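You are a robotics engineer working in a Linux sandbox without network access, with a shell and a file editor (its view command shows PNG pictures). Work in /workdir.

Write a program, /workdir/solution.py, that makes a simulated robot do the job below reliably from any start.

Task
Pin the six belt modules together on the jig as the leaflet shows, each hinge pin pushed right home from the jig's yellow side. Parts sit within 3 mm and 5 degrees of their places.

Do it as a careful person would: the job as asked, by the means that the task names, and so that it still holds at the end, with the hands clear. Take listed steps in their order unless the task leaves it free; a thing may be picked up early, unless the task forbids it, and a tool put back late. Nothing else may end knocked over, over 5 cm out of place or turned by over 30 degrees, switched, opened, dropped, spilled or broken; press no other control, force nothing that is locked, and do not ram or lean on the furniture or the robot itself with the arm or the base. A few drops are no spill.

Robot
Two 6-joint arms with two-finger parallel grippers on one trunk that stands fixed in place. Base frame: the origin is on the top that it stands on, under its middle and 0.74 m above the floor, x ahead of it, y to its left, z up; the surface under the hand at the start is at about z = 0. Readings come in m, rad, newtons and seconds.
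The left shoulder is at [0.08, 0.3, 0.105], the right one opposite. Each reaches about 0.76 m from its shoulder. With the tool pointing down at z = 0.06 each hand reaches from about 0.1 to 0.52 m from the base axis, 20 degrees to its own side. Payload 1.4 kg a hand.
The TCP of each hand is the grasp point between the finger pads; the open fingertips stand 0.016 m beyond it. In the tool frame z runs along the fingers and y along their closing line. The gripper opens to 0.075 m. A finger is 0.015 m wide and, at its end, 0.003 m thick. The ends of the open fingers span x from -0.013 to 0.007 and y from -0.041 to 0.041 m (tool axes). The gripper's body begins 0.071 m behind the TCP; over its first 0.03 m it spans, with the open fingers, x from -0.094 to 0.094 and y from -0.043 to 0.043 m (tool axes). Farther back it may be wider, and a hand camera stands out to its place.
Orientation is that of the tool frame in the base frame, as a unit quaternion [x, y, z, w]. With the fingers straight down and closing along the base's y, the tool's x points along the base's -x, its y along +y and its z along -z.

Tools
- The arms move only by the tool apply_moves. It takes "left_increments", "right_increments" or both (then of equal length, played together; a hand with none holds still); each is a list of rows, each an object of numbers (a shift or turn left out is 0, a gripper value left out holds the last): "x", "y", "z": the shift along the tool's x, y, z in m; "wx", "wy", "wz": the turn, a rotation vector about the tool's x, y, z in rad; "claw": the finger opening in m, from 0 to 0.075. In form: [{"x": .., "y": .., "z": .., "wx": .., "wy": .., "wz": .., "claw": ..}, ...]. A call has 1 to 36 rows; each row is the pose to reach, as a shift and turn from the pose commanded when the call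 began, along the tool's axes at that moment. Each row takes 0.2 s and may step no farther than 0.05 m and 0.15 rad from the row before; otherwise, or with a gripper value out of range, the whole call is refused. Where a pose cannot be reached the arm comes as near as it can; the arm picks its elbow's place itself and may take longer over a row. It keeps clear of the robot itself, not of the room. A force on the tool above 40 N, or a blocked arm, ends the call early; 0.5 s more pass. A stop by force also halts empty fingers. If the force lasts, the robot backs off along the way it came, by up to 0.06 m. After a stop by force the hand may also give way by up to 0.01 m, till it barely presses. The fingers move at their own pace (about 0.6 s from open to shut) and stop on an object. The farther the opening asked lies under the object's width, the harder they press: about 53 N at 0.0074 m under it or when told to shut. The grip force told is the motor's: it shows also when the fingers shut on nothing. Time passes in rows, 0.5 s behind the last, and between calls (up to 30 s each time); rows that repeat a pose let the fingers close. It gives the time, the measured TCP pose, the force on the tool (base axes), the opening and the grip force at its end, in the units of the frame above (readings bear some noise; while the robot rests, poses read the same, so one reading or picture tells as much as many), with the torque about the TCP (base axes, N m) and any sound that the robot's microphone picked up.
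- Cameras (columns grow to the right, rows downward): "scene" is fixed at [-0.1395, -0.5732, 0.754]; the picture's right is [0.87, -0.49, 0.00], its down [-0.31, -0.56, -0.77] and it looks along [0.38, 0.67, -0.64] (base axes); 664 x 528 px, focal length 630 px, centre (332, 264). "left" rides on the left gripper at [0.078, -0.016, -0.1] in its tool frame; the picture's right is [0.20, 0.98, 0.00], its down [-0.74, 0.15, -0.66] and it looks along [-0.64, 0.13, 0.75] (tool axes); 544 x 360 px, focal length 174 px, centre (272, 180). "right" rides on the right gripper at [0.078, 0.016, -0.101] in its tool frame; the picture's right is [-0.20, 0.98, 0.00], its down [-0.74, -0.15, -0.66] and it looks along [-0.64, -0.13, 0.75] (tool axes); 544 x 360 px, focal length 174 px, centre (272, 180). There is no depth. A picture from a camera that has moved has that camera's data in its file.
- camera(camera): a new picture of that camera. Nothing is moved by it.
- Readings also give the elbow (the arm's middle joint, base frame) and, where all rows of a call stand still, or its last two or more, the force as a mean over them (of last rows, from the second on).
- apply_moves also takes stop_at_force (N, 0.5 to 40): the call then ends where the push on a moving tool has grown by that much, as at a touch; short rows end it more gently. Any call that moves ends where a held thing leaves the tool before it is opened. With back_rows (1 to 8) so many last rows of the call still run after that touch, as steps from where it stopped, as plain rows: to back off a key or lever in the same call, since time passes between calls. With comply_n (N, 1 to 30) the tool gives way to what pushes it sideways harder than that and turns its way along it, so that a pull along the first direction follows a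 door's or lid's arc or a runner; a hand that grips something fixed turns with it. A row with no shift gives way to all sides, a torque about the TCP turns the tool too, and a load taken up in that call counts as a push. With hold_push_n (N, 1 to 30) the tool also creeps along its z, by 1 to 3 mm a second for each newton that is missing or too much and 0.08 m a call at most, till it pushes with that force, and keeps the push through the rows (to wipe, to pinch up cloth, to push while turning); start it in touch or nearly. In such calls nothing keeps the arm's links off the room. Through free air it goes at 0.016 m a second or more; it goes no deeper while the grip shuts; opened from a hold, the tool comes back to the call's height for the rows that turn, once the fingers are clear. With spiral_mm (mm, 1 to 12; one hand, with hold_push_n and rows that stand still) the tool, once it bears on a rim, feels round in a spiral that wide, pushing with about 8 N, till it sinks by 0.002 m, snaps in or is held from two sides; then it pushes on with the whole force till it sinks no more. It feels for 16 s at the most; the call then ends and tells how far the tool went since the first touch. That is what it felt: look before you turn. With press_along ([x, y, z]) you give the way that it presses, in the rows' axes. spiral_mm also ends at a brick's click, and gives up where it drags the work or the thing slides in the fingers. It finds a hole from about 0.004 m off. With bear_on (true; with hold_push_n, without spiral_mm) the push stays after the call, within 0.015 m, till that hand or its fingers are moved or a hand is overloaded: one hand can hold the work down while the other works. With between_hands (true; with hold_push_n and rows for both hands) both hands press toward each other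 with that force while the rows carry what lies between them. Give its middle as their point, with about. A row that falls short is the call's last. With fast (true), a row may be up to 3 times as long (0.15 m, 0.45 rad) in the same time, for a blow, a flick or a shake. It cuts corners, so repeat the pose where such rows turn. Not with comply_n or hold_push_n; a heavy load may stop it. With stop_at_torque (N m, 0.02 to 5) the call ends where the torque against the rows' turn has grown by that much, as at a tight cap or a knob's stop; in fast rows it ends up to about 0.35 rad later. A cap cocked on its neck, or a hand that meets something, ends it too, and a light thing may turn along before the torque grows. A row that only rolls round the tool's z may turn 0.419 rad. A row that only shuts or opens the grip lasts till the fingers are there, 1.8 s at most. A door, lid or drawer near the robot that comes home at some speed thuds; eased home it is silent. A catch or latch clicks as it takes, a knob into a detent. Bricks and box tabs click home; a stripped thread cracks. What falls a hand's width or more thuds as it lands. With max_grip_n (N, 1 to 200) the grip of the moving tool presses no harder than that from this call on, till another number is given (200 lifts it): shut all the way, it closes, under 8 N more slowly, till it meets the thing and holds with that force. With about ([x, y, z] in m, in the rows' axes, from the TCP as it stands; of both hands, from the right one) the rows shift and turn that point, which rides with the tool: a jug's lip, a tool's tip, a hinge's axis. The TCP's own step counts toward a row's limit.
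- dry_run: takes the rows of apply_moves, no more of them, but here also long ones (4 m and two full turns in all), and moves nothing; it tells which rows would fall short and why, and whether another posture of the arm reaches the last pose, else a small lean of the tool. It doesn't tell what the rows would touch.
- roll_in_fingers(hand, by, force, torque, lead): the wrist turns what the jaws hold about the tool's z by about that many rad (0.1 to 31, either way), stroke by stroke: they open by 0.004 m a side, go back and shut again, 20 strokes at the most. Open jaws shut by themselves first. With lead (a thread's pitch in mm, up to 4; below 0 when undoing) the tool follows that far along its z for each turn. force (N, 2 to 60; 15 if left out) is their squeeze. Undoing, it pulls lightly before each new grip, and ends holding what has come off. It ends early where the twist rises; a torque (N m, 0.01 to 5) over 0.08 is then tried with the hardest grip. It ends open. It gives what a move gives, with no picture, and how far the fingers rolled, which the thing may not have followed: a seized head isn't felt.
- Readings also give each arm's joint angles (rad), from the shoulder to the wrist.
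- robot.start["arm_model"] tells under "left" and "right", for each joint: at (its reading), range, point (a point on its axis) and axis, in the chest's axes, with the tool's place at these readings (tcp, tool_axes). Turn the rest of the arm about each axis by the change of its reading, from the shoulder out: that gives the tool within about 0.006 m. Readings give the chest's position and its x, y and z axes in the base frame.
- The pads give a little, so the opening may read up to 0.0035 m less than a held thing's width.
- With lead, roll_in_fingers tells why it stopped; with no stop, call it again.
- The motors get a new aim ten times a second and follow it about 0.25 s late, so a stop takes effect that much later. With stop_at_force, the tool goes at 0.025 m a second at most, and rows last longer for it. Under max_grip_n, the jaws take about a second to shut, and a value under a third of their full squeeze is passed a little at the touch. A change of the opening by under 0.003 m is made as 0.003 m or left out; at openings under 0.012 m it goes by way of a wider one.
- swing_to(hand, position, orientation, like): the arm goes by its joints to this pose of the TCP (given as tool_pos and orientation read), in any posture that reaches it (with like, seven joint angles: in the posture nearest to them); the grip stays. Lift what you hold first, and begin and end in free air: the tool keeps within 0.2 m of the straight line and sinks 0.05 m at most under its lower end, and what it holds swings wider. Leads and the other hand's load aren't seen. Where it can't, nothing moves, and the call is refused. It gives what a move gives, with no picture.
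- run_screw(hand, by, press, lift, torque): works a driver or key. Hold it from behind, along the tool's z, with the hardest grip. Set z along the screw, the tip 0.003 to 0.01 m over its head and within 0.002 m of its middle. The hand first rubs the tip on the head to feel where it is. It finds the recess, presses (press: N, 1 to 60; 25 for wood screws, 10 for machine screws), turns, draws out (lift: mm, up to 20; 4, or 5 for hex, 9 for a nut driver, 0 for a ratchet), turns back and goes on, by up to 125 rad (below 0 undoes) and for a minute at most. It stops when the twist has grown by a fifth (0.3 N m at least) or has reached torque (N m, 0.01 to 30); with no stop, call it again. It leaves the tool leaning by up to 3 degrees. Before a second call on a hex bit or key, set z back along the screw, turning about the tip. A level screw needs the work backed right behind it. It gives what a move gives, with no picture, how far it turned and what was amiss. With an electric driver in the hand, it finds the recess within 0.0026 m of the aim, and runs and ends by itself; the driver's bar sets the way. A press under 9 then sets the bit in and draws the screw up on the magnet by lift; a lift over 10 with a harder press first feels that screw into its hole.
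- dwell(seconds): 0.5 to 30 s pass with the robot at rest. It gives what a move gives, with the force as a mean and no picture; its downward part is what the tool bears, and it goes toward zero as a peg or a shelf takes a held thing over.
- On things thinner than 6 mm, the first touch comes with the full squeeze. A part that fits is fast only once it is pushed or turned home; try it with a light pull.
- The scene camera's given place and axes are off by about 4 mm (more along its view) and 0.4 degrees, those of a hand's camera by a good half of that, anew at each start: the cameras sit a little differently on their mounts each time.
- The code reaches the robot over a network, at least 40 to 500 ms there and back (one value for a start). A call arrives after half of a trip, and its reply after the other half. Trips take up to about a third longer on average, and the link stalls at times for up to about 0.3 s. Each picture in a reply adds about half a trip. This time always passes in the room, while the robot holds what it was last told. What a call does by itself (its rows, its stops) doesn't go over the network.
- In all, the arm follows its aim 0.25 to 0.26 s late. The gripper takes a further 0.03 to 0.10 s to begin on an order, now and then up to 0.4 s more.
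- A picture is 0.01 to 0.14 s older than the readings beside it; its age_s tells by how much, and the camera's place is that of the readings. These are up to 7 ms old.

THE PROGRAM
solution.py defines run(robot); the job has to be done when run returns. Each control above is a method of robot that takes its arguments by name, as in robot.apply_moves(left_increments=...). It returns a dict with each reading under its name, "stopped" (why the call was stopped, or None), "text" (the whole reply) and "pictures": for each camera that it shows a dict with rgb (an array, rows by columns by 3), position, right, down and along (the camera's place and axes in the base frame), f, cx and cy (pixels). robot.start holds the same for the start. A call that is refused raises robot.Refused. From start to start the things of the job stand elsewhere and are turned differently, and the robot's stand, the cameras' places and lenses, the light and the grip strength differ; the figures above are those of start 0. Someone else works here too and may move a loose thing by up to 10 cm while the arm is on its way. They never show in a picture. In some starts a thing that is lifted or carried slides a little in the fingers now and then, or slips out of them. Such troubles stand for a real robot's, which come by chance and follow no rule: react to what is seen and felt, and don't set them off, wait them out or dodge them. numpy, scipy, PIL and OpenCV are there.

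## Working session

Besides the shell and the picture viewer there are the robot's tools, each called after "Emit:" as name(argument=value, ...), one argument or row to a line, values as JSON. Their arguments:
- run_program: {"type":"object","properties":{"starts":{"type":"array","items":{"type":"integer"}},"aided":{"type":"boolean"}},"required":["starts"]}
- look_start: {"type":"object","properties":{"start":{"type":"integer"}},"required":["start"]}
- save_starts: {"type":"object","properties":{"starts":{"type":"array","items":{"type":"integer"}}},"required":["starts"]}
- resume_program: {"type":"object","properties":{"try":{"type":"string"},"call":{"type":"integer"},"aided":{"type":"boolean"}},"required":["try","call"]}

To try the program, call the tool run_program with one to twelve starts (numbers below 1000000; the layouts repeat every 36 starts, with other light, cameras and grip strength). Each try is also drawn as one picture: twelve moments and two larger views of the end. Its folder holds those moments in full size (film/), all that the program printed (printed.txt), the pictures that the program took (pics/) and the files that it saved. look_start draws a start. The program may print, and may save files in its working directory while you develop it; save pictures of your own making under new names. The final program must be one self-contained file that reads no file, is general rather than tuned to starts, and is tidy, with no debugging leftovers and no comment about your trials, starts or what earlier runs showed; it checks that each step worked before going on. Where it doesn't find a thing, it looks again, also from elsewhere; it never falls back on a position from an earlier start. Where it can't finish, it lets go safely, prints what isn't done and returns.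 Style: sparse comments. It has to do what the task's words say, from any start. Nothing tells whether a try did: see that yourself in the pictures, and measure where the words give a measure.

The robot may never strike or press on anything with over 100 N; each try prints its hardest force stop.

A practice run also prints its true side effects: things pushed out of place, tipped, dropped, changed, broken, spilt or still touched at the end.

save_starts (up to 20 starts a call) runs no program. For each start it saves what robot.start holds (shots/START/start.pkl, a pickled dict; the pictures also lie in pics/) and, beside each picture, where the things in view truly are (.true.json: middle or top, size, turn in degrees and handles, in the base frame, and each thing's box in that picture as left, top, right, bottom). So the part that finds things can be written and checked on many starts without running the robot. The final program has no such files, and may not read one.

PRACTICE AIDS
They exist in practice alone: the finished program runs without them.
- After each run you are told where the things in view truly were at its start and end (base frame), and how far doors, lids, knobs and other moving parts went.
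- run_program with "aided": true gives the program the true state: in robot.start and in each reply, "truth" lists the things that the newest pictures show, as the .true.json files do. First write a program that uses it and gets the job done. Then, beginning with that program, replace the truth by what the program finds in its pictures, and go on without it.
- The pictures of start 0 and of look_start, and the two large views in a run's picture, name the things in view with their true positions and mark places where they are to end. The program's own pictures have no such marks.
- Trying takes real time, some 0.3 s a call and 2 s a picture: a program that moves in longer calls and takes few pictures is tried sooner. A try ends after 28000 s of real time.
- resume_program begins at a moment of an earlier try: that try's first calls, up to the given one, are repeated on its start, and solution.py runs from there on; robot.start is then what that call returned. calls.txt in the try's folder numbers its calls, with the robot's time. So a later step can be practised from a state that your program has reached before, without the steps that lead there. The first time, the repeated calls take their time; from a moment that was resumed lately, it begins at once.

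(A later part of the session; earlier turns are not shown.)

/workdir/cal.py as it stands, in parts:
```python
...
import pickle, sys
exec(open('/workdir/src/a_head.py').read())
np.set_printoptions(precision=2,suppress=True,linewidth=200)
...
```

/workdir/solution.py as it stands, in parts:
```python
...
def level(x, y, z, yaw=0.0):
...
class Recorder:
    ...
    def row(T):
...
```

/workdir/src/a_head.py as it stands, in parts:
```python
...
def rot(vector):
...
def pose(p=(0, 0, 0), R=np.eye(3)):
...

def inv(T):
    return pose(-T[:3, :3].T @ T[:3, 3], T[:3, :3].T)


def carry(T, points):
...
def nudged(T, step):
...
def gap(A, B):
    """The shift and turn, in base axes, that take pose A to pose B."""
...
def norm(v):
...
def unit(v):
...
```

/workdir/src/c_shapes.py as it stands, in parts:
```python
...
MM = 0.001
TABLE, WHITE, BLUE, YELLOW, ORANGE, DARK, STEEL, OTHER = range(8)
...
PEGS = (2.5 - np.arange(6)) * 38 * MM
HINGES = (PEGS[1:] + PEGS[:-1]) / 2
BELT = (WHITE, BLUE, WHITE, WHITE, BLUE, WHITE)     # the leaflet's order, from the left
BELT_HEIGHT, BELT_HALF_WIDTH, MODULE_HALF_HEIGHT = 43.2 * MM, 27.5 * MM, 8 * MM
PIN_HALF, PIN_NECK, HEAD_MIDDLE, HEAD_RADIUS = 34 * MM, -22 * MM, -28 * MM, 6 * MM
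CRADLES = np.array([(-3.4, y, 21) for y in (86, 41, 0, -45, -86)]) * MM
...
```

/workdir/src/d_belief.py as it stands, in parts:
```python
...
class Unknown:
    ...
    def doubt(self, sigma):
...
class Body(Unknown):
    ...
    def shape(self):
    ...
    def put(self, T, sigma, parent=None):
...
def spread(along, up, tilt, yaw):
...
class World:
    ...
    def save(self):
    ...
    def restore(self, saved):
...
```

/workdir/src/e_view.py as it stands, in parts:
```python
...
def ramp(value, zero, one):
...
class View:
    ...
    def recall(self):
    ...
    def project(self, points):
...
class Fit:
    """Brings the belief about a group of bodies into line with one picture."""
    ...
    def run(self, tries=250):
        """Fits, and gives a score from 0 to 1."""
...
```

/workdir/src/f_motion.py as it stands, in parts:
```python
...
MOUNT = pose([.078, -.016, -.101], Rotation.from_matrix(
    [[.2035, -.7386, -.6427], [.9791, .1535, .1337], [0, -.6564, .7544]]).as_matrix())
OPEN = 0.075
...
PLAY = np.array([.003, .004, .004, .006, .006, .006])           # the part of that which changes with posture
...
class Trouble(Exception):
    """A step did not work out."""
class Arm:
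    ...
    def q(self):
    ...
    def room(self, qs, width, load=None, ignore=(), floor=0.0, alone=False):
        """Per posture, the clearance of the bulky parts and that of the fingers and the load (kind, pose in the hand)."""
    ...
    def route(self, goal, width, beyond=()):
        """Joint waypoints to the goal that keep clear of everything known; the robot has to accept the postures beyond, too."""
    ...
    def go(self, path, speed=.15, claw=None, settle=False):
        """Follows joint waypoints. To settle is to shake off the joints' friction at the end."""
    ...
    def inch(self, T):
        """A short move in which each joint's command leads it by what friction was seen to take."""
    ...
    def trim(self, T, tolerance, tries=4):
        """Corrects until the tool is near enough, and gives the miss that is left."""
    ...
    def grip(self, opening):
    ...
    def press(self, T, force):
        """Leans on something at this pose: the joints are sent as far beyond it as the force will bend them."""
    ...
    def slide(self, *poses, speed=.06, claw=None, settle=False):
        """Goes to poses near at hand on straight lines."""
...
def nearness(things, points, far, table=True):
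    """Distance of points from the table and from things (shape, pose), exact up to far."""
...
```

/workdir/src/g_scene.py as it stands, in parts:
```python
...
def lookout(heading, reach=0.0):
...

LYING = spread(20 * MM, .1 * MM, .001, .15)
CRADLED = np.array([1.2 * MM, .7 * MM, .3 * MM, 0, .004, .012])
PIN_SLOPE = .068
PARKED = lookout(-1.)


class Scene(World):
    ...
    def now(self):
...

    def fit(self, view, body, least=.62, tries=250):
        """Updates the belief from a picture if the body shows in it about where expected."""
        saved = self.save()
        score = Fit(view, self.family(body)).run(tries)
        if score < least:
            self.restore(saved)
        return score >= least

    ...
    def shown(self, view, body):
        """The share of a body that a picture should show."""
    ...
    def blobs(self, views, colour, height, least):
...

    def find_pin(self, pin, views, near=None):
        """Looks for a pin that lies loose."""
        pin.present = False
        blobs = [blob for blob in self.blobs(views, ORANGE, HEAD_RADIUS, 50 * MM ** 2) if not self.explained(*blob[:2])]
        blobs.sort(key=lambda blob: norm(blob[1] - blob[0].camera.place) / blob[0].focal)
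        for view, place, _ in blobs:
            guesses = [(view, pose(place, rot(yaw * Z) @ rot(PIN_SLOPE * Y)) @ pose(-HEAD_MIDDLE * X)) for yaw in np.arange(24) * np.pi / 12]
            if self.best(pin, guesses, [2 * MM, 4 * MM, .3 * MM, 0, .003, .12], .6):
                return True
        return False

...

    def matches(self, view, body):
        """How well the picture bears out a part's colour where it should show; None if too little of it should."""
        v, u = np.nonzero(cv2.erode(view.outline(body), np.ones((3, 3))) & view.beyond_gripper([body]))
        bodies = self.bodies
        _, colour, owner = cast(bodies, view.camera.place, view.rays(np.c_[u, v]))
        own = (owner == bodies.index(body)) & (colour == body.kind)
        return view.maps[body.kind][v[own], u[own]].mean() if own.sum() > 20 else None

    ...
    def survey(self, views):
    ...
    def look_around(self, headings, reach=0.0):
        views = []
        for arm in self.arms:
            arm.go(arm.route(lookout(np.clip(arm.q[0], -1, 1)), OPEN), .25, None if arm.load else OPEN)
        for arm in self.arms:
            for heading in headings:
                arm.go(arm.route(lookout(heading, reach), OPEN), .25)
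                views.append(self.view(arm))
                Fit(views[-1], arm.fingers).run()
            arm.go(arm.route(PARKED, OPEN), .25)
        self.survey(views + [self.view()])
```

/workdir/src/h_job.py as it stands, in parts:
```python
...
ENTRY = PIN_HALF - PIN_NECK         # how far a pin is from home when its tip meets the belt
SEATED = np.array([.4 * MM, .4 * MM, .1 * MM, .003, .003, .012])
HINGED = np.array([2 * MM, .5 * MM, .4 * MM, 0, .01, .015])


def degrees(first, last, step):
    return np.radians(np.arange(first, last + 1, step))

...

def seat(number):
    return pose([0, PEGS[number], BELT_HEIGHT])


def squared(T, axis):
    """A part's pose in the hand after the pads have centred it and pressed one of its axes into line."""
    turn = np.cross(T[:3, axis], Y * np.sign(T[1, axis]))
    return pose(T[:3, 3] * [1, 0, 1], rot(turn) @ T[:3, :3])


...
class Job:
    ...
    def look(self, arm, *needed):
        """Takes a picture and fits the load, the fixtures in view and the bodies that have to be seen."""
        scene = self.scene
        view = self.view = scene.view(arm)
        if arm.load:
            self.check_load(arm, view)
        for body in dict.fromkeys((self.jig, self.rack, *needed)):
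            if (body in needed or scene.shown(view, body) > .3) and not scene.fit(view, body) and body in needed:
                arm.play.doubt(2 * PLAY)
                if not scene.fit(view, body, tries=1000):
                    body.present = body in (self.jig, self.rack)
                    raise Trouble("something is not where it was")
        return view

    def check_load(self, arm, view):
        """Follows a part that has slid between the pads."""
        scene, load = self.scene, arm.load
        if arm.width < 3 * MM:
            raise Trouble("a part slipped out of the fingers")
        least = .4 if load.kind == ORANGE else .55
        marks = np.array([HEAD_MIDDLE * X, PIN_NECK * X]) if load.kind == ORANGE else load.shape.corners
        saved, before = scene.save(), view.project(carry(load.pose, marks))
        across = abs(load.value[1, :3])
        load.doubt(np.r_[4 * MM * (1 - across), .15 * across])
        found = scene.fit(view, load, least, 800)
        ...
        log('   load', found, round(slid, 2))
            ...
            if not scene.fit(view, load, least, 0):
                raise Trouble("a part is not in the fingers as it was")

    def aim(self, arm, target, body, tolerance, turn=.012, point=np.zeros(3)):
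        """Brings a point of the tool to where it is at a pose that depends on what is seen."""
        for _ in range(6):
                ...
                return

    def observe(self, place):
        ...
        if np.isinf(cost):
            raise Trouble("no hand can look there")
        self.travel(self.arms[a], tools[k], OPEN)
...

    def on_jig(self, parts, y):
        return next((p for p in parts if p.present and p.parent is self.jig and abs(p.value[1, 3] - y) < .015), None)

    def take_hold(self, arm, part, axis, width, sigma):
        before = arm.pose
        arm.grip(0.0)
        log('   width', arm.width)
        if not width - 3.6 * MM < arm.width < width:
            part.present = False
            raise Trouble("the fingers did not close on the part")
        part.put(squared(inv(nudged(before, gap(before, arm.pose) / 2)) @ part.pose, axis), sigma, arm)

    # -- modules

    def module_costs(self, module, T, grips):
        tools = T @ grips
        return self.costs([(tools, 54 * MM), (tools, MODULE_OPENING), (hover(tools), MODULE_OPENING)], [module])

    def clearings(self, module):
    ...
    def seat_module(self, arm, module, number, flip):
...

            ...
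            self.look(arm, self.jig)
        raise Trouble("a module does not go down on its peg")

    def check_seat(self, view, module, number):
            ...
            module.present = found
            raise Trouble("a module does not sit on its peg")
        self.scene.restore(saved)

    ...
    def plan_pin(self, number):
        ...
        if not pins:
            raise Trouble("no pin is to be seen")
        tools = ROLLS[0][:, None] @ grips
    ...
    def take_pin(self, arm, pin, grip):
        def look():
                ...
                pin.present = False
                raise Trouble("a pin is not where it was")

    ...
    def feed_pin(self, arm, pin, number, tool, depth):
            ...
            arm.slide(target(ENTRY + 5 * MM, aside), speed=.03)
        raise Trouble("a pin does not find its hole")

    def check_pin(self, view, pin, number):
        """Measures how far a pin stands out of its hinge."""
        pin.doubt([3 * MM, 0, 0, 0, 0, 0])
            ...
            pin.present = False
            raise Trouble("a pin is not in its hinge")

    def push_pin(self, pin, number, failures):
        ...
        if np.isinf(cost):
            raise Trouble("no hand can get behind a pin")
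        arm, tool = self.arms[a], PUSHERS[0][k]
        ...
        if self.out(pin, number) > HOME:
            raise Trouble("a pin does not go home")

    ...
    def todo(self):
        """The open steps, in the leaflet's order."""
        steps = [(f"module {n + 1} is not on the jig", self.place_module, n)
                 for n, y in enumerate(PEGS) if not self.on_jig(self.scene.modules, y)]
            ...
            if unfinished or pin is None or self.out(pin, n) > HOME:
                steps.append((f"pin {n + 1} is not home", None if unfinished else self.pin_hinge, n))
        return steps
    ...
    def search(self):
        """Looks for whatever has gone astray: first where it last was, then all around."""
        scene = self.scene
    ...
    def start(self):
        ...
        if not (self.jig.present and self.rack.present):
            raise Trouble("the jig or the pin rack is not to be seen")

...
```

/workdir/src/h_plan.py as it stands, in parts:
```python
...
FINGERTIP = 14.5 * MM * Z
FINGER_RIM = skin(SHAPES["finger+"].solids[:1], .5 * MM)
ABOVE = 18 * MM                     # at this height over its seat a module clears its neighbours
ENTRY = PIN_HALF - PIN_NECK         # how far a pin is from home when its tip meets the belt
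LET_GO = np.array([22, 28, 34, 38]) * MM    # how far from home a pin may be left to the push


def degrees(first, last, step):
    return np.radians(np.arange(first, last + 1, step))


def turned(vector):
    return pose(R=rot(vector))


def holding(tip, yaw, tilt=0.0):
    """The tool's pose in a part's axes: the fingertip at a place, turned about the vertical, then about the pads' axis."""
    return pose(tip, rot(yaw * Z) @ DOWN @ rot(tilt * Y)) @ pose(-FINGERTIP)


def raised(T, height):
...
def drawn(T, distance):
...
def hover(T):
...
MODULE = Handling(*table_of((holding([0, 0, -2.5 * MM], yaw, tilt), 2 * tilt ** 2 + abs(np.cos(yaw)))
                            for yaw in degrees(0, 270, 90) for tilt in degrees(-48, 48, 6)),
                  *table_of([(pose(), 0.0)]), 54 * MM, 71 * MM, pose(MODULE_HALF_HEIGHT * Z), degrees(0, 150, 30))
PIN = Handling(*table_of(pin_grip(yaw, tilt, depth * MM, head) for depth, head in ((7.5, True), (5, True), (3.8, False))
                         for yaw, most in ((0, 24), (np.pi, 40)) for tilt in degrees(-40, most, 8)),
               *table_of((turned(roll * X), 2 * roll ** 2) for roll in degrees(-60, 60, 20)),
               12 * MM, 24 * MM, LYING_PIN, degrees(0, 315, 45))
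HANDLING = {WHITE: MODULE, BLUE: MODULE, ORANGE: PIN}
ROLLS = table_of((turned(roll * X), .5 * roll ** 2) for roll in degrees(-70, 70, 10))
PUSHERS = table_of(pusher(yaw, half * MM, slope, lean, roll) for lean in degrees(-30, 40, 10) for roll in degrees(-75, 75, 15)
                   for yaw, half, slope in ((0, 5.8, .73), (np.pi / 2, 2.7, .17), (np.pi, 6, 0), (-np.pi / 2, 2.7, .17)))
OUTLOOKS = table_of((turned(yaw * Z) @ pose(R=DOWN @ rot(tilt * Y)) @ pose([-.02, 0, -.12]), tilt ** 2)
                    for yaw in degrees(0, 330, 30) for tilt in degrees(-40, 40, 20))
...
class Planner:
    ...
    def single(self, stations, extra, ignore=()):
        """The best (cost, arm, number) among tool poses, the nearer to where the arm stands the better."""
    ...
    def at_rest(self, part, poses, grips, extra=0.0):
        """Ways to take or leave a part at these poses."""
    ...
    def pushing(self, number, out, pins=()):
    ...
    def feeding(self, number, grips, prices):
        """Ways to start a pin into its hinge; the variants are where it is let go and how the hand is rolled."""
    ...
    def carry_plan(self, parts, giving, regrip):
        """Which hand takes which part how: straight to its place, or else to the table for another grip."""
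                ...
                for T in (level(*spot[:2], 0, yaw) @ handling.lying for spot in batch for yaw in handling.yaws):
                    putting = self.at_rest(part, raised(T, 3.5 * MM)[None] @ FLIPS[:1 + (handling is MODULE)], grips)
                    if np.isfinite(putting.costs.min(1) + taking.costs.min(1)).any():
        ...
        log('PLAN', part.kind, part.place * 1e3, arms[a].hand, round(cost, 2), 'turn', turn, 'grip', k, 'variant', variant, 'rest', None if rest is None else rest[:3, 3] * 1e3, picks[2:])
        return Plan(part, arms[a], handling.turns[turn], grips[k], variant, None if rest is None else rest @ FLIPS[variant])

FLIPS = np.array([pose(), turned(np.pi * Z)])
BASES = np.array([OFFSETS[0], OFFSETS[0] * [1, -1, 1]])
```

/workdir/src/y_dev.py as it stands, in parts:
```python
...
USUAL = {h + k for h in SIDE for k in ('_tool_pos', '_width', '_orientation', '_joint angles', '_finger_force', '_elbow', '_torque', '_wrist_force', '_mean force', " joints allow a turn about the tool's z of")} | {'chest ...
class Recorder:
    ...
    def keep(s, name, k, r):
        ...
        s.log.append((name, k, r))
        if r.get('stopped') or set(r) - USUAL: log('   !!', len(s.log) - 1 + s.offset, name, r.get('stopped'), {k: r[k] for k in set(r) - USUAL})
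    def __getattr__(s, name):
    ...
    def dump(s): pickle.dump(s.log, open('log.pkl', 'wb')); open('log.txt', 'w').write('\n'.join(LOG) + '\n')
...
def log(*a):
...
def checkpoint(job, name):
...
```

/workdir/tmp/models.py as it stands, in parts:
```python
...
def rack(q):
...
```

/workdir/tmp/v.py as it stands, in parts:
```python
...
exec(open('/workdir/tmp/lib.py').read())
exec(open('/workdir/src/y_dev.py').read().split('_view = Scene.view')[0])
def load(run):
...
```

```bash
cd /workdir && git init -q . 2>/dev/null; rm -rf .git; rm src/h_job.py && python - <<'E'
def sub(f,a,b,n=1):
    s=open(f).read(); assert s.count(a)>=1,(f,a); open(f,'w').write(s.replace(a,b) if n==0 else s.replace(a,b,n))
f='src/h_plan.py'
sub(f,"raised(T, 3.5 * MM)[None] @ FLIPS[:1 + (handling is MODULE)], grips)","raised(T, 3.5 * MM)[None], grips)")
sub(f,"variant, None if rest is None else rest @ FLIPS[variant])","variant, rest)")
sub(f,"pose(MODULE_HALF_HEIGHT * Z), degrees(0, 150, 30))","pose(MODULE_HALF_HEIGHT * Z), degrees(0, 300, 60))")
sub(f,"LYING_PIN, degrees","pose(4.5 * MM * Z, rot(PIN_SLOPE * Y)), degrees")
sub(f,"ENTRY = PIN_HALF - PIN_NECK         # how far a pin is from home when its tip meets the belt\n","")
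sub(f,'''def degrees(first, last, step):
    return np.radians(np.arange(first, last + 1, step))


def turned(vector):
    return pose(R=rot(vector))


''','')
sub('src/a_head.py','def inv(T):','''def turned(vector):
    return pose(R=rot(vector))


def degrees(first, last, step):
    return np.radians(np.arange(first, last + 1, step))


def inv(T):''')
f='src/g_scene.py'
sub(f,'''PIN_SLOPE = .068
PARKED = lookout(-1.)
''','''SEATED = np.array([.4 * MM, .4 * MM, .1 * MM, .003, .003, .012])
HINGED = np.array([2 * MM, .5 * MM, .4 * MM, 0, .01, .015])
PIN_SLOPE = .068                    # of a pin that lies on the table
ENTRY = PIN_HALF - PIN_NECK         # how far a pin is from home when its tip meets the belt
PARKED = lookout(-1.)
''')
sub(f,'''LYING = spread''','''def seat(number):
    return pose([0, PEGS[number], BELT_HEIGHT])


def head_of(T):
    return carry(T, HEAD_MIDDLE * X)


LYING = spread''')
sub(f,'''    def fit(self, view, body, least''','''    def on_jig(self, parts, y):
        return next((p for p in parts if p.present and p.parent is self.jig and abs(p.value[1, 3] - y) < .015), None)

    def hinge(self, number, out=0.0):
        """The pose of a pin in a hinge, so far short of home."""
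        module = self.on_jig(self.modules, PEGS[number])
        mouth = carry(module.value if module else seat(number), [-BELT_HALF_WIDTH, HINGES[0] - PEGS[0], 0])
        return self.jig.pose @ pose(mouth - (PIN_NECK + out) * X)

    def out(self, pin, number):
        return -carry(inv(self.hinge(number)), pin.place)[0]

    def make_way(self, arm):
        for other in self.arms:
            if other is not arm and norm(other.q - PARKED) > .25:
                other.go(other.route(PARKED, other.width), .25)

    def fit(self, view, body, least''')
s=open(f).read()
a=s.index('    def find_pin(self'); b=s.index('    def matches(self')
s=s[:a]+'''    def stray_heads(self, views):
        """Orange patches that no known pin accounts for, as (view, eye, direction), the closest looks first."""
        heads, sights = [head_of(pin.pose) for pin in self.pins if pin.present], []
        for view, place, _ in self.blobs(views, ORANGE, HEAD_RADIUS, 40 * MM ** 2):
            eye = view.camera.place
            if all(norm(np.cross(head - eye, unit(place - eye))) > 9 * MM for head in heads):
                sights.append((norm(place - eye) / view.focal, view, eye, unit(place - eye)))
        return [sight[1:] for sight in sorted(sights, key=lambda sight: sight[0])]

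    def toppled(self, head, yaw):
        """A pin's pose once its shaft has sunk onto whatever is there; None if it has no room."""
        poses = np.array([pose(head, rot(yaw * Z) @ rot(pitch * Y)) for pitch in np.arange(-.6, 1, .02)]) @ pose(-HEAD_MIDDLE * X)
        things = [(b.shape, b.pose) for b in self.bodies if not isinstance(b.parent, Arm)]
        free = nearness(things, carry(poses, np.outer(np.linspace(-15, 30, 10) * MM, X)), .01).min(1) > 1.7 * MM
        return poses[np.flatnonzero(free)[-1]] if free.any() else None

    def find_pin(self, pin, views):
        """Fixes a head from two pictures, then tries the pin in the cradles, in the hinges and lying any way."""
        pin.present = False
        nests = [(self.rack, self.rack.pose @ pose(cradle), CRADLED) for cradle in CRADLES]
        nests += [(self.jig, self.hinge(n, out), HINGED) for n, y in enumerate(PEGS[:-1]) if self.on_jig(self.modules, y)
                  for out in np.arange(0, 48, 3) * MM]
        tried = []
        for (first, eye, ray), (second, other_eye, other_ray) in itertools.combinations(self.stray_heads(views)[:8], 2):
            if first is second or norm(np.cross(ray, other_ray)) < .25:
                continue
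            near, far, miss = np.linalg.solve(np.c_[ray, -other_ray, unit(np.cross(ray, other_ray))], other_eye - eye)
            head = eye + near * ray + miss / 2 * unit(np.cross(ray, other_ray))
            if abs(miss) > 6 * MM or not -.004 < head[2] < .09 or any(norm(head - place) < 8 * MM for place in tried):
                continue
            tried.append(head)
            guesses = [(*min(nests, key=lambda nest: norm(head_of(nest[1]) - head)), .08)]
            guesses = guesses[:norm(head_of(guesses[0][1]) - head) < 7 * MM]
            for yaw in degrees(0, 350, 10):
                if head[2] < 11 * MM:
                    T = pose([*head[:2], HEAD_RADIUS], rot(yaw * Z) @ rot(PIN_SLOPE * Y)) @ pose(-HEAD_MIDDLE * X)
                    guesses.append((None, T, [2 * MM, 3.5 * MM, .2 * MM, 0, .003, .08], .04))
                if head[2] > 8 * MM and (T := self.toppled(head, yaw)) is not None:
                    guesses.append((None, T, [2 * MM, 3.5 * MM, 4 * MM, 0, .1, .08], 0))
            saved, least, winner = self.save(), .45, None
            for parent, T, sigma, favour in guesses:
                pin.put(inv(parent.pose) @ T if parent else T, sigma, parent)
                scores = []
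                for view in (second, first):
                    view.recall()
                    scores.append(Fit(view, [pin]).run(150))
                if np.mean(scores) + favour > least:
                    least, winner = np.mean(scores) + favour, self.save()
                self.restore(saved)
            log('   pin?', head * 1e3, round(miss * 1e3, 1), round(least, 2), len(guesses))
            if winner:
                self.restore(winner)
                log('   found pin', pin.place * 1e3, pin.pose[:3, 0] * 100, pin.parent and pin.parent.kind)
                return

'''+s[b:]
s=s.replace('''        self.survey(views + [self.view()])
''','''        views.append(self.view())
        self.survey(views)
        return views
''')
open(f,'w').write(s)
E
cat > src/i_job.py <<'E'


# ---------------------------------------------------------------- the job

HOME = 1.5 * MM


def squared(T, axis):
    """A part's pose in the hand after the pads have centred it and pressed one of its axes into line."""
    turn = np.cross(T[:3, axis], Y * np.sign(T[1, axis]))
    return pose(T[:3, 3] * [1, 0, 1], rot(turn) @ T[:3, :3])


class Job:
    def __init__(self, robot):
        self.scene = Scene(robot)
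        self.planner = Planner(self.scene)
        self.arms, self.jig, self.rack = self.scene.arms, self.scene.jig, self.scene.rack
        self.unsure = set()     # parts whose pose between the pads is not to be trusted

    def travel(self, arm, T, claw=None):
        self.scene.make_way(arm)
        arm.travel(T, claw)

    # -- looking

    def look(self, arm, *needed):
        """Takes a picture and fits the load, the fixtures in view and the bodies that have to be seen."""
        scene = self.scene
        view = scene.view(arm)
        if arm.load:
            self.check_load(arm, view)
        for body in dict.fromkeys((self.jig, self.rack, *needed)):
            if (body in needed or scene.shown(view, body) > .3) and not scene.fit(view, body) and body in needed:
                arm.play.doubt(2 * PLAY)
                if not scene.fit(view, body, .45, 1000):
                    body.present = body in (self.jig, self.rack)
                    raise Trouble("something is not where it was")
        return view

    def check_load(self, arm, view):
        """Follows a part that has slid between the pads."""
        scene, load = self.scene, arm.load
        if arm.width < MM:
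            raise Trouble("a part slipped out of the fingers")
        least = .35 if load.kind == ORANGE else .5
        marks = np.array([HEAD_MIDDLE * X, PIN_NECK * X]) if load.kind == ORANGE else load.shape.corners
        saved, before = scene.save(), view.project(carry(load.pose, marks))
        across = abs(load.value[1, :3])
        load.doubt(np.r_[4 * MM * (1 - across), .15 * across])
        found = scene.fit(view, load, least, 800)
        slid = norm(view.project(carry(load.pose, marks)) - before).mean()
        log('   load', found, round(slid, 2))
        if found and slid < 2.2:
            scene.restore(saved)
            if load.kind != ORANGE:
                scene.fit(view, load, least, 0)
        elif load not in self.unsure and (load.kind == ORANGE or not found):
            self.unsure.add(load)
            raise Trouble("a part is not in the fingers as it was")

    def aim(self, arm, target, body, tolerance, turn=.012, point=np.zeros(3)):
        """Brings a point of the tool to where it is at a pose that depends on what is seen."""
        for _ in range(6):
            arm.slide(target(), settle=True)
            view = self.look(arm, body)
            miss = gap(arm.pose @ pose(point), target() @ pose(point))
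            log('   miss', miss * 1e3)
            if (abs(miss[:3]) < tolerance).all() and norm(miss[3:]) < turn:
                break
        return view

    def observe(self, place, earlier=()):
        """A hand's picture of a place from close by, from another side than the earlier eyes."""
        tools, prices = pose(place) @ OUTLOOKS[0], OUTLOOKS[1]
        for eye in earlier:
            prices = prices + 3 * ramp(norm(carry(tools, MOUNT[:3, 3]) - eye), .14, .04)
        _, arm, k = self.planner.single([(tools, OPEN)], prices)
        if arm is None:
            raise Trouble("no hand can look there")
        self.travel(arm, tools[k], None if arm.load else OPEN)
        return self.look(arm)

    # -- taking and leaving

    def take(self, plan):
        part, arm, handling = plan.part, plan.arm, HANDLING[plan.part.kind]
        anchor, is_pin = part.parent or part, part.kind == ORANGE

        def tool():
            return part.pose @ plan.turn @ plan.grip

        def check(view):
            if is_pin and (self.scene.matches(view, part) or 1) < .5:
                part.present = False
                raise Trouble("a pin is not where it was")

        if not part.parent:
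            part.doubt(spread(2 * MM, 0, 0, .02))
        self.travel(arm, hover(tool()), handling.wide)
        check(self.look(arm, anchor))
        if is_pin:
            check(self.aim(arm, lambda: drawn(tool(), 18 * MM), anchor, 1.5 * MM, .02))
        else:
            self.aim(arm, lambda: raised(tool(), ABOVE), anchor, 3 * MM, .04)
        arm.slide(tool(), speed=.03 if is_pin else .06)
        short = norm(arm.trim(tool(), .8 * MM if is_pin else 1.5 * MM, 3))
        if short > 5 * MM:
            part.present = False
            raise Trouble("the fingers met something beside a part")
        if is_pin:
            check(self.look(arm, anchor))
        log('   at part', gap(arm.pose, tool()) * 1e3)
        self.close_on(part, arm, plan)
        arm.slide(raised(arm.pose, ABOVE), hover(arm.pose))
        self.look(arm)

    def close_on(self, part, arm, plan):
        before, axis = arm.pose, abs(plan.grip[:2, 1]).argmax()
        width, sigma = 55.2 * MM, np.r_[1.5 * MM - 1.1 * MM * np.eye(3)[axis], .006 + .024 * np.eye(3)[axis]]
        if part.kind == ORANGE:
            width = 12 * MM if carry(plan.grip, FINGERTIP)[0] < PIN_NECK else 5.4 * MM
            sigma = [.8 * MM, .2 * MM, .8 * MM, 0, .01, .004]
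        arm.grip(0.0)
        log('   width', arm.width)
        if not width - 3.8 * MM < arm.width < width:
            part.present = False
            raise Trouble("the fingers did not close on the part")
        self.unsure.discard(part)
        if part.kind == ORANGE and not part.parent and head_of(part.pose)[2] > 7.5 * MM:
            self.unsure.add(part)
        part.put(squared(inv(nudged(before, gap(before, arm.pose) / 2)) @ part.pose @ plan.turn, axis), sigma, arm)

    def release(self, arm, part, T, sigma, parent=None):
        here = arm.pose
        part.put(T, sigma, parent)
        self.unsure.discard(part)
        arm.grip(min(arm.width + 14 * MM, 68 * MM))
        arm.slide(raised(here, ABOVE), hover(here))

    def set_down(self, arm, part, rest):
        self.travel(arm, hover(rest @ inv(part.value)))
        self.look(arm)
        tool = raised(rest @ inv(part.value), -MM)
        tips = np.vstack([(FINGER_RIM + 6 * MM * Y) * [1, side, 1] for side in (1, -1)])
        tool = raised(tool, max(.5 * MM - carry(tool, tips)[:, 2].min(), 0))
        arm.slide(raised(tool, ABOVE), tool, speed=.04)
        arm.trim(tool, [1, 1, MM], 2)
        self.release(arm, part, rest, [3 * MM, 5 * MM, .1 * MM, .001, .002, .08])

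    def bring(self, parts, giving):
        """Takes one of the parts in hand; gives the plan, or None if the part went to the table for another grip."""
        plan = self.planner.carry_plan(parts, giving, self.unsure)
        if plan.part.parent is not plan.arm:
            self.take(plan)
            if plan.rest is None and plan.part in self.unsure:
                return None
        if plan.rest is None:
            return plan
        self.set_down(plan.arm, plan.part, plan.rest)

    # -- modules

    def place_module(self, number, failures):
        loose = [m for m in self.scene.modules if m.kind == BELT[number] and m.present and m.parent is not self.jig]
        if not loose:
            raise Trouble("no module of this kind is to be seen")
        goals = self.jig.pose @ seat(number) @ FLIPS
        plan = self.bring(loose, lambda grips: self.planner.at_rest(loose[0], goals, grips))
        if plan:
            self.seat_module(plan.arm, plan.part, number, FLIPS[plan.variant])

    def seat_module(self, arm, module, number, flip):
        def target(height, aside=0.0):
            return self.jig.pose @ pose([aside, 0, height]) @ seat(number) @ flip @ inv(module.value)

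        self.travel(arm, hover(target(0)))
        self.look(arm, self.jig)
        for aside in np.array([0, 0, .8, -.8]) * MM:
            self.aim(arm, lambda: target(ABOVE, aside), self.jig, np.array([.45, .7, 1.2]) * MM)
            for height, allowed in ((10 * MM, 3 * MM), (-1.5 * MM, 2.5 * MM)):
                arm.slide(target(height, aside), speed=.02)
                short = -arm.trim(target(height, aside), [1, 1, allowed], 2)[2]
                log('   seat', height, gap(arm.pose, target(height)) * 1e3)
                if short > allowed:
                    break
            else:
                self.release(arm, module, seat(number), SEATED, self.jig)
                return self.check_seat(self.look(arm, self.jig), module, number)
            arm.slide(target(ABOVE, aside))
            module.doubt(spread(MM, MM, .015, .015))
            self.look(arm, self.jig)
        self.unsure.add(module)
        raise Trouble("a module does not go down on its peg")

    def check_seat(self, view, module, number):
        saved = self.scene.save()
        module.doubt(spread(2 * MM, 3 * MM, .08, .05))
        found = self.scene.fit(view, module, .5, 600)
        off = gap(seat(number), module.value)
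        log('   seated', found, off * 1e3)
        if not found or norm(off[:3]) > 4 * MM or norm(off[3:]) > .11:
            module.put(module.pose, spread(MM, MM, .03, .03))
            module.present = found
            raise Trouble("a module does not sit on its peg")
        self.scene.restore(saved)

    # -- pins

    def pin_hinge(self, number, failures):
        scene, planner = self.scene, self.planner
        pin = scene.on_jig(scene.pins, HINGES[number])
        if pin is None:
            loose = [p for p in scene.pins if p.present and p.parent is not self.jig]
            if not loose:
                raise Trouble("no pin is to be seen")
            prices = np.array([15 * out + planner.pushing(number, out)[0] / 2 for out in LET_GO])
            plan = self.bring(loose, lambda grips: planner.feeding(number, grips, prices))
            if not plan:
                return
            pin, (depth, roll) = plan.part, divmod(plan.variant, len(ROLLS[0]))
            self.feed_pin(plan.arm, pin, number, ROLLS[0][roll], LET_GO[depth])
        self.push_pin(pin, number, failures)

    def feed_pin(self, arm, pin, number, roll, depth):
        scene = self.scene

        def target(out, aside=np.zeros(3)):
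            return pose(aside) @ scene.hinge(number, out) @ roll @ inv(pin.value)

        self.travel(arm, raised(target(ENTRY + 5 * MM), ABOVE))
        self.look(arm, self.jig)
        for aside in np.array([(0, 0, 0), (0, 0, 0), (0, 0, 1.8), (0, 0, -1.8)]) * MM:
            self.aim(arm, lambda: target(ENTRY + 5 * MM, aside), self.jig, np.array([1.5, .7, .7]) * MM, .015, carry(pin.value, PIN_HALF * X))
            with contextlib.suppress(Trouble):
                for out in np.linspace(ENTRY + MM, depth, round((ENTRY - depth) / (4 * MM)) + 1):
                    arm.inch(target(out, aside))
                    log('   fed', round(out * 1e3), gap(pin.pose @ pose(PIN_HALF * X), scene.hinge(number, out) @ pose(PIN_HALF * X))[:3] * 1e3)
                    if scene.out(pin, number) > out + 4 * MM:
                        break
                self.look(arm, self.jig)
            log('   fed to', scene.out(pin, number) * 1e3)
            if arm.width > MM and scene.out(pin, number) < 42 * MM:
                here, out = arm.pose, scene.out(pin, number)
                pin.put(inv(self.jig.pose) @ scene.hinge(number, out), HINGED, self.jig)
                self.unsure.discard(pin)
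                arm.grip(max(arm.width + 8 * MM, 14 * MM))
                arm.slide(drawn(here, 14 * MM), raised(drawn(here, 14 * MM), 20 * MM))
                return self.check_pin(self.look(arm, self.jig), pin, number)
            arm.slide(pose((scene.out(pin, number) - ENTRY - 6 * MM) * self.jig.pose[:3, 0]) @ arm.pose, speed=.03)
            if pin in self.unsure:
                break
        self.unsure.add(pin)
        raise Trouble("a pin does not find its hole")

    def check_pin(self, view, pin, number):
        """Measures how far a pin stands out of its hinge."""
        scene = self.scene
        pin.doubt([3 * MM, 0, 0, 0, 0, 0])
        scene.fit(view, pin, .3, 400)
        match = scene.matches(view, pin)
        log('   pin out', scene.out(pin, number) * 1e3, match, gap(scene.hinge(number, scene.out(pin, number)), pin.pose) * 1e3)
        if match is not None and match < .5:
            pin.present = False
            raise Trouble("a pin is not in its hinge")

    def push_pin(self, pin, number, failures):
        scene = self.scene
        cost, arm, k = self.planner.pushing(number, scene.out(pin, number), [pin])
        if arm is None:
            raise Trouble("no hand can get behind a pin")
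        log('PUSH', number, arm.hand, round(cost, 2), 'lean', k // 44 * 10 - 30, 'roll', k // 4 % 11 * 15 - 75, 'yaw', k % 4 * 90)
        start = scene.out(pin, number) + 5 * MM

        def tool(out):
            return scene.hinge(number, out) @ PUSHERS[0][k]

        self.travel(arm, raised(tool(start), ABOVE), 0.0)
        self.look(arm, self.jig)
        self.aim(arm, lambda: tool(start), self.jig, 1.2 * MM, .03)
        for out in np.linspace(start, 0, int(start / (4 * MM)) + 2)[1:]:
            arm.inch(tool(out))
        log('   pushed', gap(arm.pose, tool(0)) * 1e3)
        arm.press(arm.pose, min(8 + 5 * failures, 25) * self.jig.pose[:3, 0])
        out = max(gap(arm.pose, tool(0))[:3] @ self.jig.pose[:3, 0], 0)
        pin.put(inv(self.jig.pose) @ scene.hinge(number, out), HINGED, self.jig)
        back = tool(out + 5 * MM)
        arm.slide(back, raised(back, ABOVE), raised(back, 2 * ABOVE))
        arm.grip(45 * MM)
        self.check_pin(self.look(arm, self.jig), pin, number)
        if scene.out(pin, number) > HOME:
            raise Trouble("a pin does not go home")

    # -- the whole

    def todo(self):
        """The open steps, in the leaflet's order; pins only once all modules are on."""
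        scene = self.scene
        steps = [(f"module {n + 1} is not on the jig", self.place_module, n)
                 for n, y in enumerate(PEGS) if not scene.on_jig(scene.modules, y)]
        unfinished = bool(steps)
        for n in np.argsort([norm(carry(self.jig.pose, y * Y) - BASES).min() for y in HINGES]):
            pin = scene.on_jig(scene.pins, HINGES[n])
            if unfinished or pin is None or scene.out(pin, n) > HOME:
                steps.append((f"pin {n + 1} is not home", None if unfinished else self.pin_hinge, n))
        return steps

    def inspect(self):
        """Looks over every module on the jig and every pin in it."""
        scene = self.scene
        for numbers in ((0, 1), (2, 3), (4, 5)):
            view = self.observe(carry(self.jig.pose, seat(numbers[0])[:3, 3] - [.01, HINGES[1] / 2, 0]))
            for n in numbers:
                if module := scene.on_jig(scene.modules, PEGS[n]):
                    self.check_seat(view, module, n)
                if n < len(HINGES) and (pin := scene.on_jig(scene.pins, HINGES[n])):
                    self.check_pin(view, pin, n)

    def back_off(self, arm):
        """Takes a hand out of the work."""
        for _ in range(3):
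            if arm.pose[2, 3] > .085:
                return
            with contextlib.suppress(Trouble):
                if not arm.load and arm.width > MM:
                    arm.grip(min(arm.width + 9 * MM, OPEN))
                arm.slide(drawn(arm.pose, 10 * MM), raised(drawn(arm.pose, 10 * MM), .09 - arm.pose[2, 3]))

    def recover(self):
        for arm in self.arms:
            if arm.load and arm.width < MM:
                self.unsure.discard(arm.load)
                arm.load.put(arm.load.pose, np.zeros(6))
                self.lost_last = arm
            self.back_off(arm)
        self.search()

    def examine(self, place):
        views = [self.observe(place)]
        if any(not pin.present for pin in self.scene.pins):
            views += [self.observe(place, [views[0].camera.place]), self.scene.view()]
        self.scene.survey(views)

    def search(self):
        """Looks for whatever has gone astray: first where it last was, then all around."""
        scene = self.scene
        for part in scene.lost:
            if part.kind in HANDLING and part.place.any() and not part.present:
                with contextlib.suppress(Trouble):
                    self.examine(part.place * [1, 1, .3])
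        for headings, reach in (((1.25, .5, -.25, -1.), 0.0), ((1.6, .9, .1, -.6, -1.4), .3)):
            if scene.lost:
                views = scene.look_around(headings, reach)
                for _, eye, ray in scene.stray_heads(views)[:2]:
                    if any(not pin.present for pin in scene.pins) and self.rack.present:
                        scene.now()
                        with contextlib.suppress(Trouble):
                            self.examine(eye + ray * (.02 - eye[2]) / ray[2])
                scene.now()

    def start(self):
        for arm in self.arms:
            arm.go([arm.q - [0, .15, 0, 0, 0, 0], lookout(arm.q[0])])
        self.search()
        if not (self.jig.present and self.rack.present):
            raise Trouble("the jig or the pin rack is not to be seen")

    def work(self):
        self.start()
        attempts, failures = collections.Counter(), collections.Counter()
        while True:
            steps = [step for step in self.todo() if step[1] and attempts[step[0]] < 10]
            name, step, number = steps[0] if steps else ("inspection", None, None)
            checkpoint(self, name)
            attempts[name] += 1
            self.planner.unrest = .4 * failures[name]
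            try:
                if step:
                    step(number, failures[name])
                elif attempts[name] > 3:
                    break
                else:
                    self.inspect()
                    if not any(step[1] and attempts[step[0]] < 10 for step in self.todo()):
                        break
            except Trouble as why:
                log('TROUBLE', name, why)
                failures[name] += 1
                with contextlib.suppress(Trouble):
                    self.recover()
        for arm in self.arms:
            arm.go(arm.route(PARKED, arm.width), .25)
E
python - <<'E'
def sub(f,a,b,n=1):
    s=open(f).read(); assert s.count(a)>=1,(f,a); open(f,'w').write(s.replace(a,b) if n==0 else s.replace(a,b,n))
sub('/workdir/src/i_job.py','''            if arm.load and arm.width < MM:
                self.unsure.discard(arm.load)
                arm.load.put(arm.load.pose, np.zeros(6))
                self.lost_last = arm
''','''            if (part := arm.load) and arm.width < MM:
                self.unsure.discard(part)
                part.put(part.pose, np.zeros(6))
                part.present = False
''')
sub('/workdir/src/y_dev.py',"        if r.get('stopped') or set(r) - USUAL:","        if name != 'dry_run' and (r.get('stopped') or set(r) - USUAL):")
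E
cat > tmp/t4.py <<'E'
exec(open('/workdir/tmp/lib.py').read())
for k,(g,c) in enumerate(zip(PIN.grips,PIN.prices)):
    print(k,'B' if g[0,0]>0 else 'A',round(np.degrees(np.arcsin(g[0,2]))),carry(g,FINGERTIP)[[0,2]]*1e3,round(c,2),end=' | ' if k%4<3 else '\n')
E
python tmp/t4.py
```

```text
0 A 40 [-27.2  -3.9] 0.74 | 1 A 32 [-28.3  -4.6] 0.48 | 2 A 24 [-29.7  -5.3] 0.19 | 3 A 16 [-31.6  -6.1] 0.12
4 A 8 [-34.1  -7. ] 0.23 | 5 A 0 [-37.3  -7.8] 0.53 | 6 A -8 [-41.3  -7.9] 1.26 | 7 A -16 [-45.5  -7.1] 2.79
8 A -24 [-52.1  -6.2] 3.18 | 9 B -40 [-36.6  -3.9] 0.95 | 10 B -32 [-35.1  -4.6] 0.48 | 11 B -24 [-33.6  -5.3] 0.2
12 B -16 [-32.3  -6.1] 0.08 | 13 B -8 [-31.  -7.] 0.02 | 14 B 0 [-29.6  -7.8] 0.0 | 15 B 8 [-29.4  -7.9] 0.02
16 B 16 [-29.2  -7.1] 0.08 | 17 B 24 [-28.9  -6.2] 0.18 | 18 B 32 [-28.4  -5.4] 0.31 | 19 B 40 [-27.9  -4.7] 0.51
20 A 40 [-26.1  -1.4] 1.97 | 21 A 32 [-27.8  -2.1] 2.09 | 22 A 24 [-28.8  -2.8] 2.03 | 23 A 16 [-30.3  -3.6] 1.38
24 A 8 [-32.4  -4.5] 0.63 | 25 A 0 [-35.   -5.3] 0.93 | 26 A -8 [-38.2  -5.4] 1.66 | 27 A -16 [-41.3  -4.6] 3.19
28 A -24 [-46.1  -3.7] 3.58 | 29 B -40 [-34.7  -1.4] 1.97 | 30 B -32 [-33.5  -2.1] 1.55 | 31 B -24 [-32.4  -2.8] 1.12
32 B -16 [-31.5  -3.6] 0.48 | 33 B -8 [-30.6  -4.5] 0.42 | 34 B 0 [-29.6  -5.3] 0.4 | 35 B 8 [-29.4  -5.4] 0.42
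36 B 16 [-29.2  -4.6] 0.48 | 37 B 24 [-28.9  -3.7] 0.71 | 38 B 32 [-28.4  -2.9] 1.62 | 39 B 40 [-27.9  -2.2] 2.3
40 A 40 [-1.1 -0.2] 3.84 | 41 A 32 [-1.8 -0.9] 3.28 | 42 A 24 [-2.5 -1.6] 2.77 | 43 A 16 [-3.3 -2.4] 1.78
44 A 8 [-4.1 -3.3] 0.45 | 45 A 0 [-4.9 -4.1] 0.4 | 46 A -8 [-5.1 -4.2] 0.42 | 47 A -16 [-5.3 -3.4] 0.48
48 A -24 [-5.6 -2.5] 0.58 | 49 B -40 [-9.4 -0.2] 3.84 | 50 B -32 [-7.9 -0.9] 3.28 | 51 B -24 [-6.  -1.6] 2.77
52 B -16 [-4.9 -2.4] 1.78 | 53 B -8 [-2.9 -3.3] 0.45 | 54 B 0 [-0.5 -4.1] 0.4 | 55 B 8 [ 2.2 -4.2] 0.42
56 B 16 [ 5.1 -3.4] 0.48 | 57 B 24 [10.4 -2.5] 0.58 | 58 B 32 [19.6 -1.7] 0.71 | 59 B 40 [29.2 -1. ] 0.89
```

```bash
cd /workdir && sed -i 's/((7.5, True), (5, True), (3.8, False))/((7.5, True), (5, True), (7.5, False), (3.8, False))/' src/h_plan.py && cat > tmp/z_plan.py <<'E'

def run(robot):
    robot = Recorder(robot); job = Job(robot); sc = job.scene; P = job.planner
    try:
        for arm in sc.arms:
            arm.go([arm.q - [0, .15, 0, 0, 0, 0], lookout(arm.q[0])])
        for arm in sc.arms: arm.go(arm.route(PARKED, OPEN), .25)
        for jx, jy in JIGS:
            sc.jig.put(level(jx, jy, 0), np.zeros(6)); sc.rack.put(level(jx + .0154, jy - .289, 0), np.zeros(6))
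            for p, c in zip(sc.pins, CRADLES): p.put(pose(c), np.zeros(6), sc.rack)
            for k, m in enumerate(sc.modules): m.put(seat(k), np.zeros(6), sc.jig)
            log('JIG', jx, jy)
            for n in np.argsort([norm(carry(sc.jig.pose, y * Y) - BASES).min() for y in HINGES]):
                t, c = _time.time(), len(robot.log)
                pushes = [P.pushing(n, out) for out in LET_GO]
                log('H', n, ' '.join(f'{a and a.hand[0]}{c:.1f}' for c, a, k in pushes), 'calls', len(robot.log) - c)
                prices = np.array([15 * out + p[0] / 2 for out, p in zip(LET_GO, pushes)])
                try:
                    plan = P.carry_plan([p for p in sc.pins if p.parent is sc.rack], lambda g: P.feeding(n, g, prices), set())
                    plan.part.put(inv(sc.jig.pose) @ sc.hinge(n), np.zeros(6), sc.jig)
                except Trouble as e: log('NO', e)
                log('T', round(_time.time() - t), len(robot.log) - c)
    finally: robot.dump()
JIGS=[(.255,-.05),(.255,-.2),(.255,.25),(.205,-.2),(.205,-.25),(.205,.2),(.155,-.2)]
E
cat src/[a-x]_*.py src/y_dev.py tmp/z_plan.py > solution.py; python -c "import ast;ast.parse(open('solution.py').read())"
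```

```text
(no output)
```

Emit:
run_program(
  starts=[13],
  aided=true,
)

```text
start 13: the program ran to its end; ended at 5160 s after 8854 calls; force stops 0; side effects: none; picture: runs/020_start13/film.png
truly, at the start (base frame, m): belt module middle [0.21, 0.149, 0.008], turned 53.0 degrees; flight module middle [0.304, 0.207, 0.022], turned 25.0 degrees; belt module middle [0.333, 0.11, 0.008], turned 117.0 degrees; belt module middle [0.164, 0.304, 0.008], turned 149.0 degrees; flight module middle [0.273, 0.398, 0.022], turned 51.0 degrees; belt module middle [0.376, 0.368, 0.008], turned -30.0 degrees; hinge pin middle [0.267, -0.253, 0.021], turned -90.0 degrees; hinge pin middle [0.267, -0.298, 0.021], turned -90.0 degrees; hinge pin middle [0.267, -0.339, 0.021], turned -90.0 degrees; hinge pin middle [0.267, -0.384, 0.021], turned -90.0 degrees; hinge pin middle [0.267, -0.425, 0.021], turned -90.0 degrees; leaflet middle [0.518, -0.022, 0.133], turned -86.0 degrees
truly, at the end (base frame, m): belt module middle [0.21, 0.149, 0.008], turned 53.0 degrees; flight module middle [0.304, 0.207, 0.022], turned 25.0 degrees; belt module middle [0.333, 0.11, 0.008], turned 117.0 degrees; belt module middle [0.164, 0.304, 0.008], turned 149.0 degrees; flight module middle [0.273, 0.398, 0.022], turned 51.0 degrees; belt module middle [0.376, 0.368, 0.008], turned -30.0 degrees; hinge pin middle [0.267, -0.253, 0.021], turned -90.0 degrees; hinge pin middle [0.267, -0.298, 0.021], turned -90.0 degrees; hinge pin middle [0.267, -0.339, 0.021], turned -90.0 degrees; hinge pin middle [0.267, -0.384, 0.021], turned -90.0 degrees; hinge pin middle [0.267, -0.425, 0.021], turned -90.0 degrees
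```

```bash
cd /workdir; grep -v refused runs/020_start13/log.txt | tr '\n' '~' | sed 's/~H /\nH /g; s/~JIG/\nJIG/g; s/np.int64//g; s/PLAN 4//g; s/~/ /g; s/  */ /g' | cut -c1-200; python - <<'E'
import pickle,collections,re
L=pickle.load(open('/workdir/runs/020_start13/log.pkl','rb'))
c=collections.Counter(re.sub(r'; short by.*','',re.sub(r'short: row.*?\(row','(row',r['text']))[:120] for n,k,r in L if n=='dry_run')
for k,v in c.most_common(25): print(v,k)
E
```

```text
JIG 0.255 -0.05
H 4 r0.2 l0.2 l0.2 l0.2 calls 4 [ 267. -425. 21.] right 0.78 turn 3 grip 43 variant 38 rest None [] T 11 6
H 3 r0.2 r0.2 r0.2 r0.2 calls 4 [ 267. -384. 21.] right 1.14 turn 4 grip 44 variant 51 rest None [] T 14 11
H 2 r0.2 r0.2 r0.2 r0.2 calls 4 [ 267. -253. 21.] right 0.9 turn 3 grip 45 variant 52 rest None [] T 11 6
H 0 l0.2 l0.2 l0.2 l0.2 calls 4 [ 267. -339. 21.] right 1.57 turn 4 grip 44 variant 51 rest None [] T 10 6
H 1 r0.2 r0.2 r0.2 r0.2 calls 4 [ 267. -298. 21.] right 1.66 turn 3 grip 65 variant 53 rest None [] T 10 6
JIG 0.255 -0.2
H 4 r1.0 r1.1 r1.3 r1.5 calls 4 [ 267. -448. 21.] right 2.75 turn 3 grip 4 variant 3 rest None [] T 8 6
H 3 l0.7 r0.8 r0.9 r1.0 calls 14 [ 267. -489. 21.] right 1.67 turn 3 grip 5 variant 5 rest None [] T 17 16
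H 2 l0.4 l0.4 l0.4 l0.5 calls 24 [ 267. -534. 21.] right 0.86 turn 3 grip 3 variant 5 rest None [] T 30 26
H 1 l0.3 l0.3 l0.3 l0.3 calls 24 [ 267. -575. 21.] right 0.6 turn 3 grip 3 variant 6 rest None [] T 30 26
H 0 r0.2 r0.2 r0.2 r0.2 calls 4 [ 267. -403. 21.] right 0.95 turn 4 grip 3 variant 7 rest None [] T 8 6
JIG 0.255 0.25
H 1 l1.3 l1.6 l1.8 l2.0 calls 10 [267. 2. 21.] left 3.87 turn 3 grip 5 variant 10 rest None [] T 10 12
H 0 l0.5 l0.6 l0.6 l0.7 calls 4 [267. -39. 21.] left 3.1 turn 3 grip 5 variant 3 rest None [] T 7 6
H 2 l0.8 l1.0 l1.1 l1.3 calls 19 [267. 47. 21.] right 1.7 turn 3 grip 2 variant 11 rest None [] T 24 31
H 3 r0.4 r0.4 r0.5 r0.5 calls 34 [267. -84. 21.] right 0.79 turn 3 grip 3 variant 10 rest None [] T 32 36
H 4 r0.3 r0.3 r0.3 r0.3 calls 24 [ 267. -125. 21.] right 0.62 turn 3 grip 3 variant 8 rest None [] T 21 26
JIG 0.205 -0.2
H 4 Noneinf Noneinf Noneinf Noneinf calls 150 NO no hand can bring a part to its place T 161 150
H 3 l1.8 l2.8 Noneinf Noneinf calls 458 [ 217. -448. 21.] right 8.67 turn 4 grip 15 variant 0 rest [300. -95. 4.5] [((0), (0), (60)), ((0), (18), (60))] T 710 1009
H 2 l0.7 l0.7 l0.8 l0.9 calls 35 [ 217. -489. 21.] right 1.65 turn 3 grip 43 variant 50 rest None [] T 42 37
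H 1 l0.4 l0.4 l0.4 l0.5 calls 44 [ 217. -534. 21.] right 0.73 turn 3 grip 3 variant 5 rest None [] T 48 52
H 0 l0.3 l0.3 l0.3 l0.4 calls 19 [ 217. -575. 21.] right 0.66 turn 3 grip 3 variant 7 rest None [] T 26 21
JIG 0.205 -0.25
H 3 r7.3 Noneinf Noneinf Noneinf calls 21 NO no hand can bring a part to its place T 80 21
H 4 Noneinf Noneinf Noneinf Noneinf calls 172 NO no hand can bring a part to its place T 159 172
H 2 r4.0 Noneinf Noneinf Noneinf calls 516 NO no hand can bring a part to its place T 649 702
H 1 l0.8 l0.9 l1.0 l1.1 calls 84 [ 217. -498. 21.] right 2.15 turn 3 grip 42 variant 49 rest None [] T 98 89
H 0 l0.5 l0.5 l0.6 l0.6 calls 79 [ 217. -539. 21.] right 1.02 turn 3 grip 43 variant 50 rest None [] T 78 110
JIG 0.205 0.2
H 0 Noneinf Noneinf Noneinf Noneinf calls 160 NO no hand can bring a part to its place T 158 160
H 1 r2.4 l4.0 Noneinf Noneinf calls 511 [ 217. -134. 21.] right 7.64 turn 3 grip 60 variant 26 rest None [] T 1199 2095
H 2 r0.7 r0.7 r0.8 r0.9 calls 35 [217. -3. 21.] right 1.35 turn 3 grip 44 variant 53 rest None [] T 48 70
H 3 r0.4 r0.4 r0.4 r0.5 calls 44 [217. -89. 21.] left 0.73 turn 3 grip 3 variant 9 rest None [] T 40 61
H 4 r0.3 r0.3 r0.4 r0.4 calls 19 [ 217. -175. 21.] right 0.65 turn 3 grip 3 variant 8 rest None [] T 18 21
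JIG 0.155 -0.2
H 4 Noneinf Noneinf Noneinf Noneinf calls 0 NO no hand can bring a part to its place T 44 0
H 3 Noneinf Noneinf Noneinf Noneinf calls 467 NO no hand can bring a part to its place T 374 467
H 2 l2.7 l3.1 Noneinf Noneinf calls 524 [ 167. -489. 21.] right 6.43 turn 3 grip 15 variant 0 rest [ 300. -155. 4.5] [((0), (0), (23)), ((0), (17), (23))] T 1097 1312
H 1 l1.8 l2.2 r2.2 r2.2 calls 418 [ 167. -534. 21.] right 3.96 turn 3 grip 15 variant 0 rest [300. -35. 4.5] [((0), (0), (24)), ((0), (18), (24))] T 1765 1909
H 0 l0.9 r0.9 r1.0 r1.0 calls 144 [ 167. -575. 21.] right 1.02 turn 3 grip 3 variant 8 rest None [] T 162 164 
392 left hand would fall (row 12: joint 4 at its end (1 is at the shoulder)
390 every row is in reach
364 left hand would fall (row 13: joint 4 at its end (1 is at the shoulder)
344 right hand would fall (row 12: joint 6 at its end (1 is at the shoulder)
310 right hand would fall (row 6: joint 6 at its end (1 is at the shoulder)
244 left hand would fall (row 11: joint 4 at its end (1 is at the shoulder)
240 right hand would fall (row 6: joint 4 at its end (1 is at the shoulder)
207 left hand would fall (row 21: the arm would meet the other arm
192 right hand would fall (row 19: joint 6 at its end (1 is at the shoulder)
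186 right hand would fall (row 21: the arm would meet the other arm
181 right hand would fall (row 14: the arm would meet the robot's body
179 right hand would fall (row 13: joint 6 at its end (1 is at the shoulder)
177 right hand would fall (row 9: joint 6 at its end (1 is at the shoulder)
174 left hand would fall (row 21: the arm would meet the robot's body
172 right hand would fall (row 13: the arm would meet the robot's body
170 left hand would fall (row 6: joint 4 at its end (1 is at the shoulder)
169 right hand would fall (row 6: joint 4, 6 at its end (1 is at the shoulder)
162 right hand would fall (row 12: joint 4 at its end (1 is at the shoulder)
152 right hand would fall (row 13: joint 4 at its end (1 is at the shoulder)
146 right hand would fall (row 21: the arm would meet the robot's body
138 right hand would fall (row 20: the arm would meet the robot's body
133 left hand would fall (row 14: the arm would meet the robot's body
127 right hand would fall (row 7: the arm would meet the robot's body
125 left hand would fall (row 7: joint 4 at its end (1 is at the shoulder)
122 right hand would fall (row 14: the arm would meet the other arm
```

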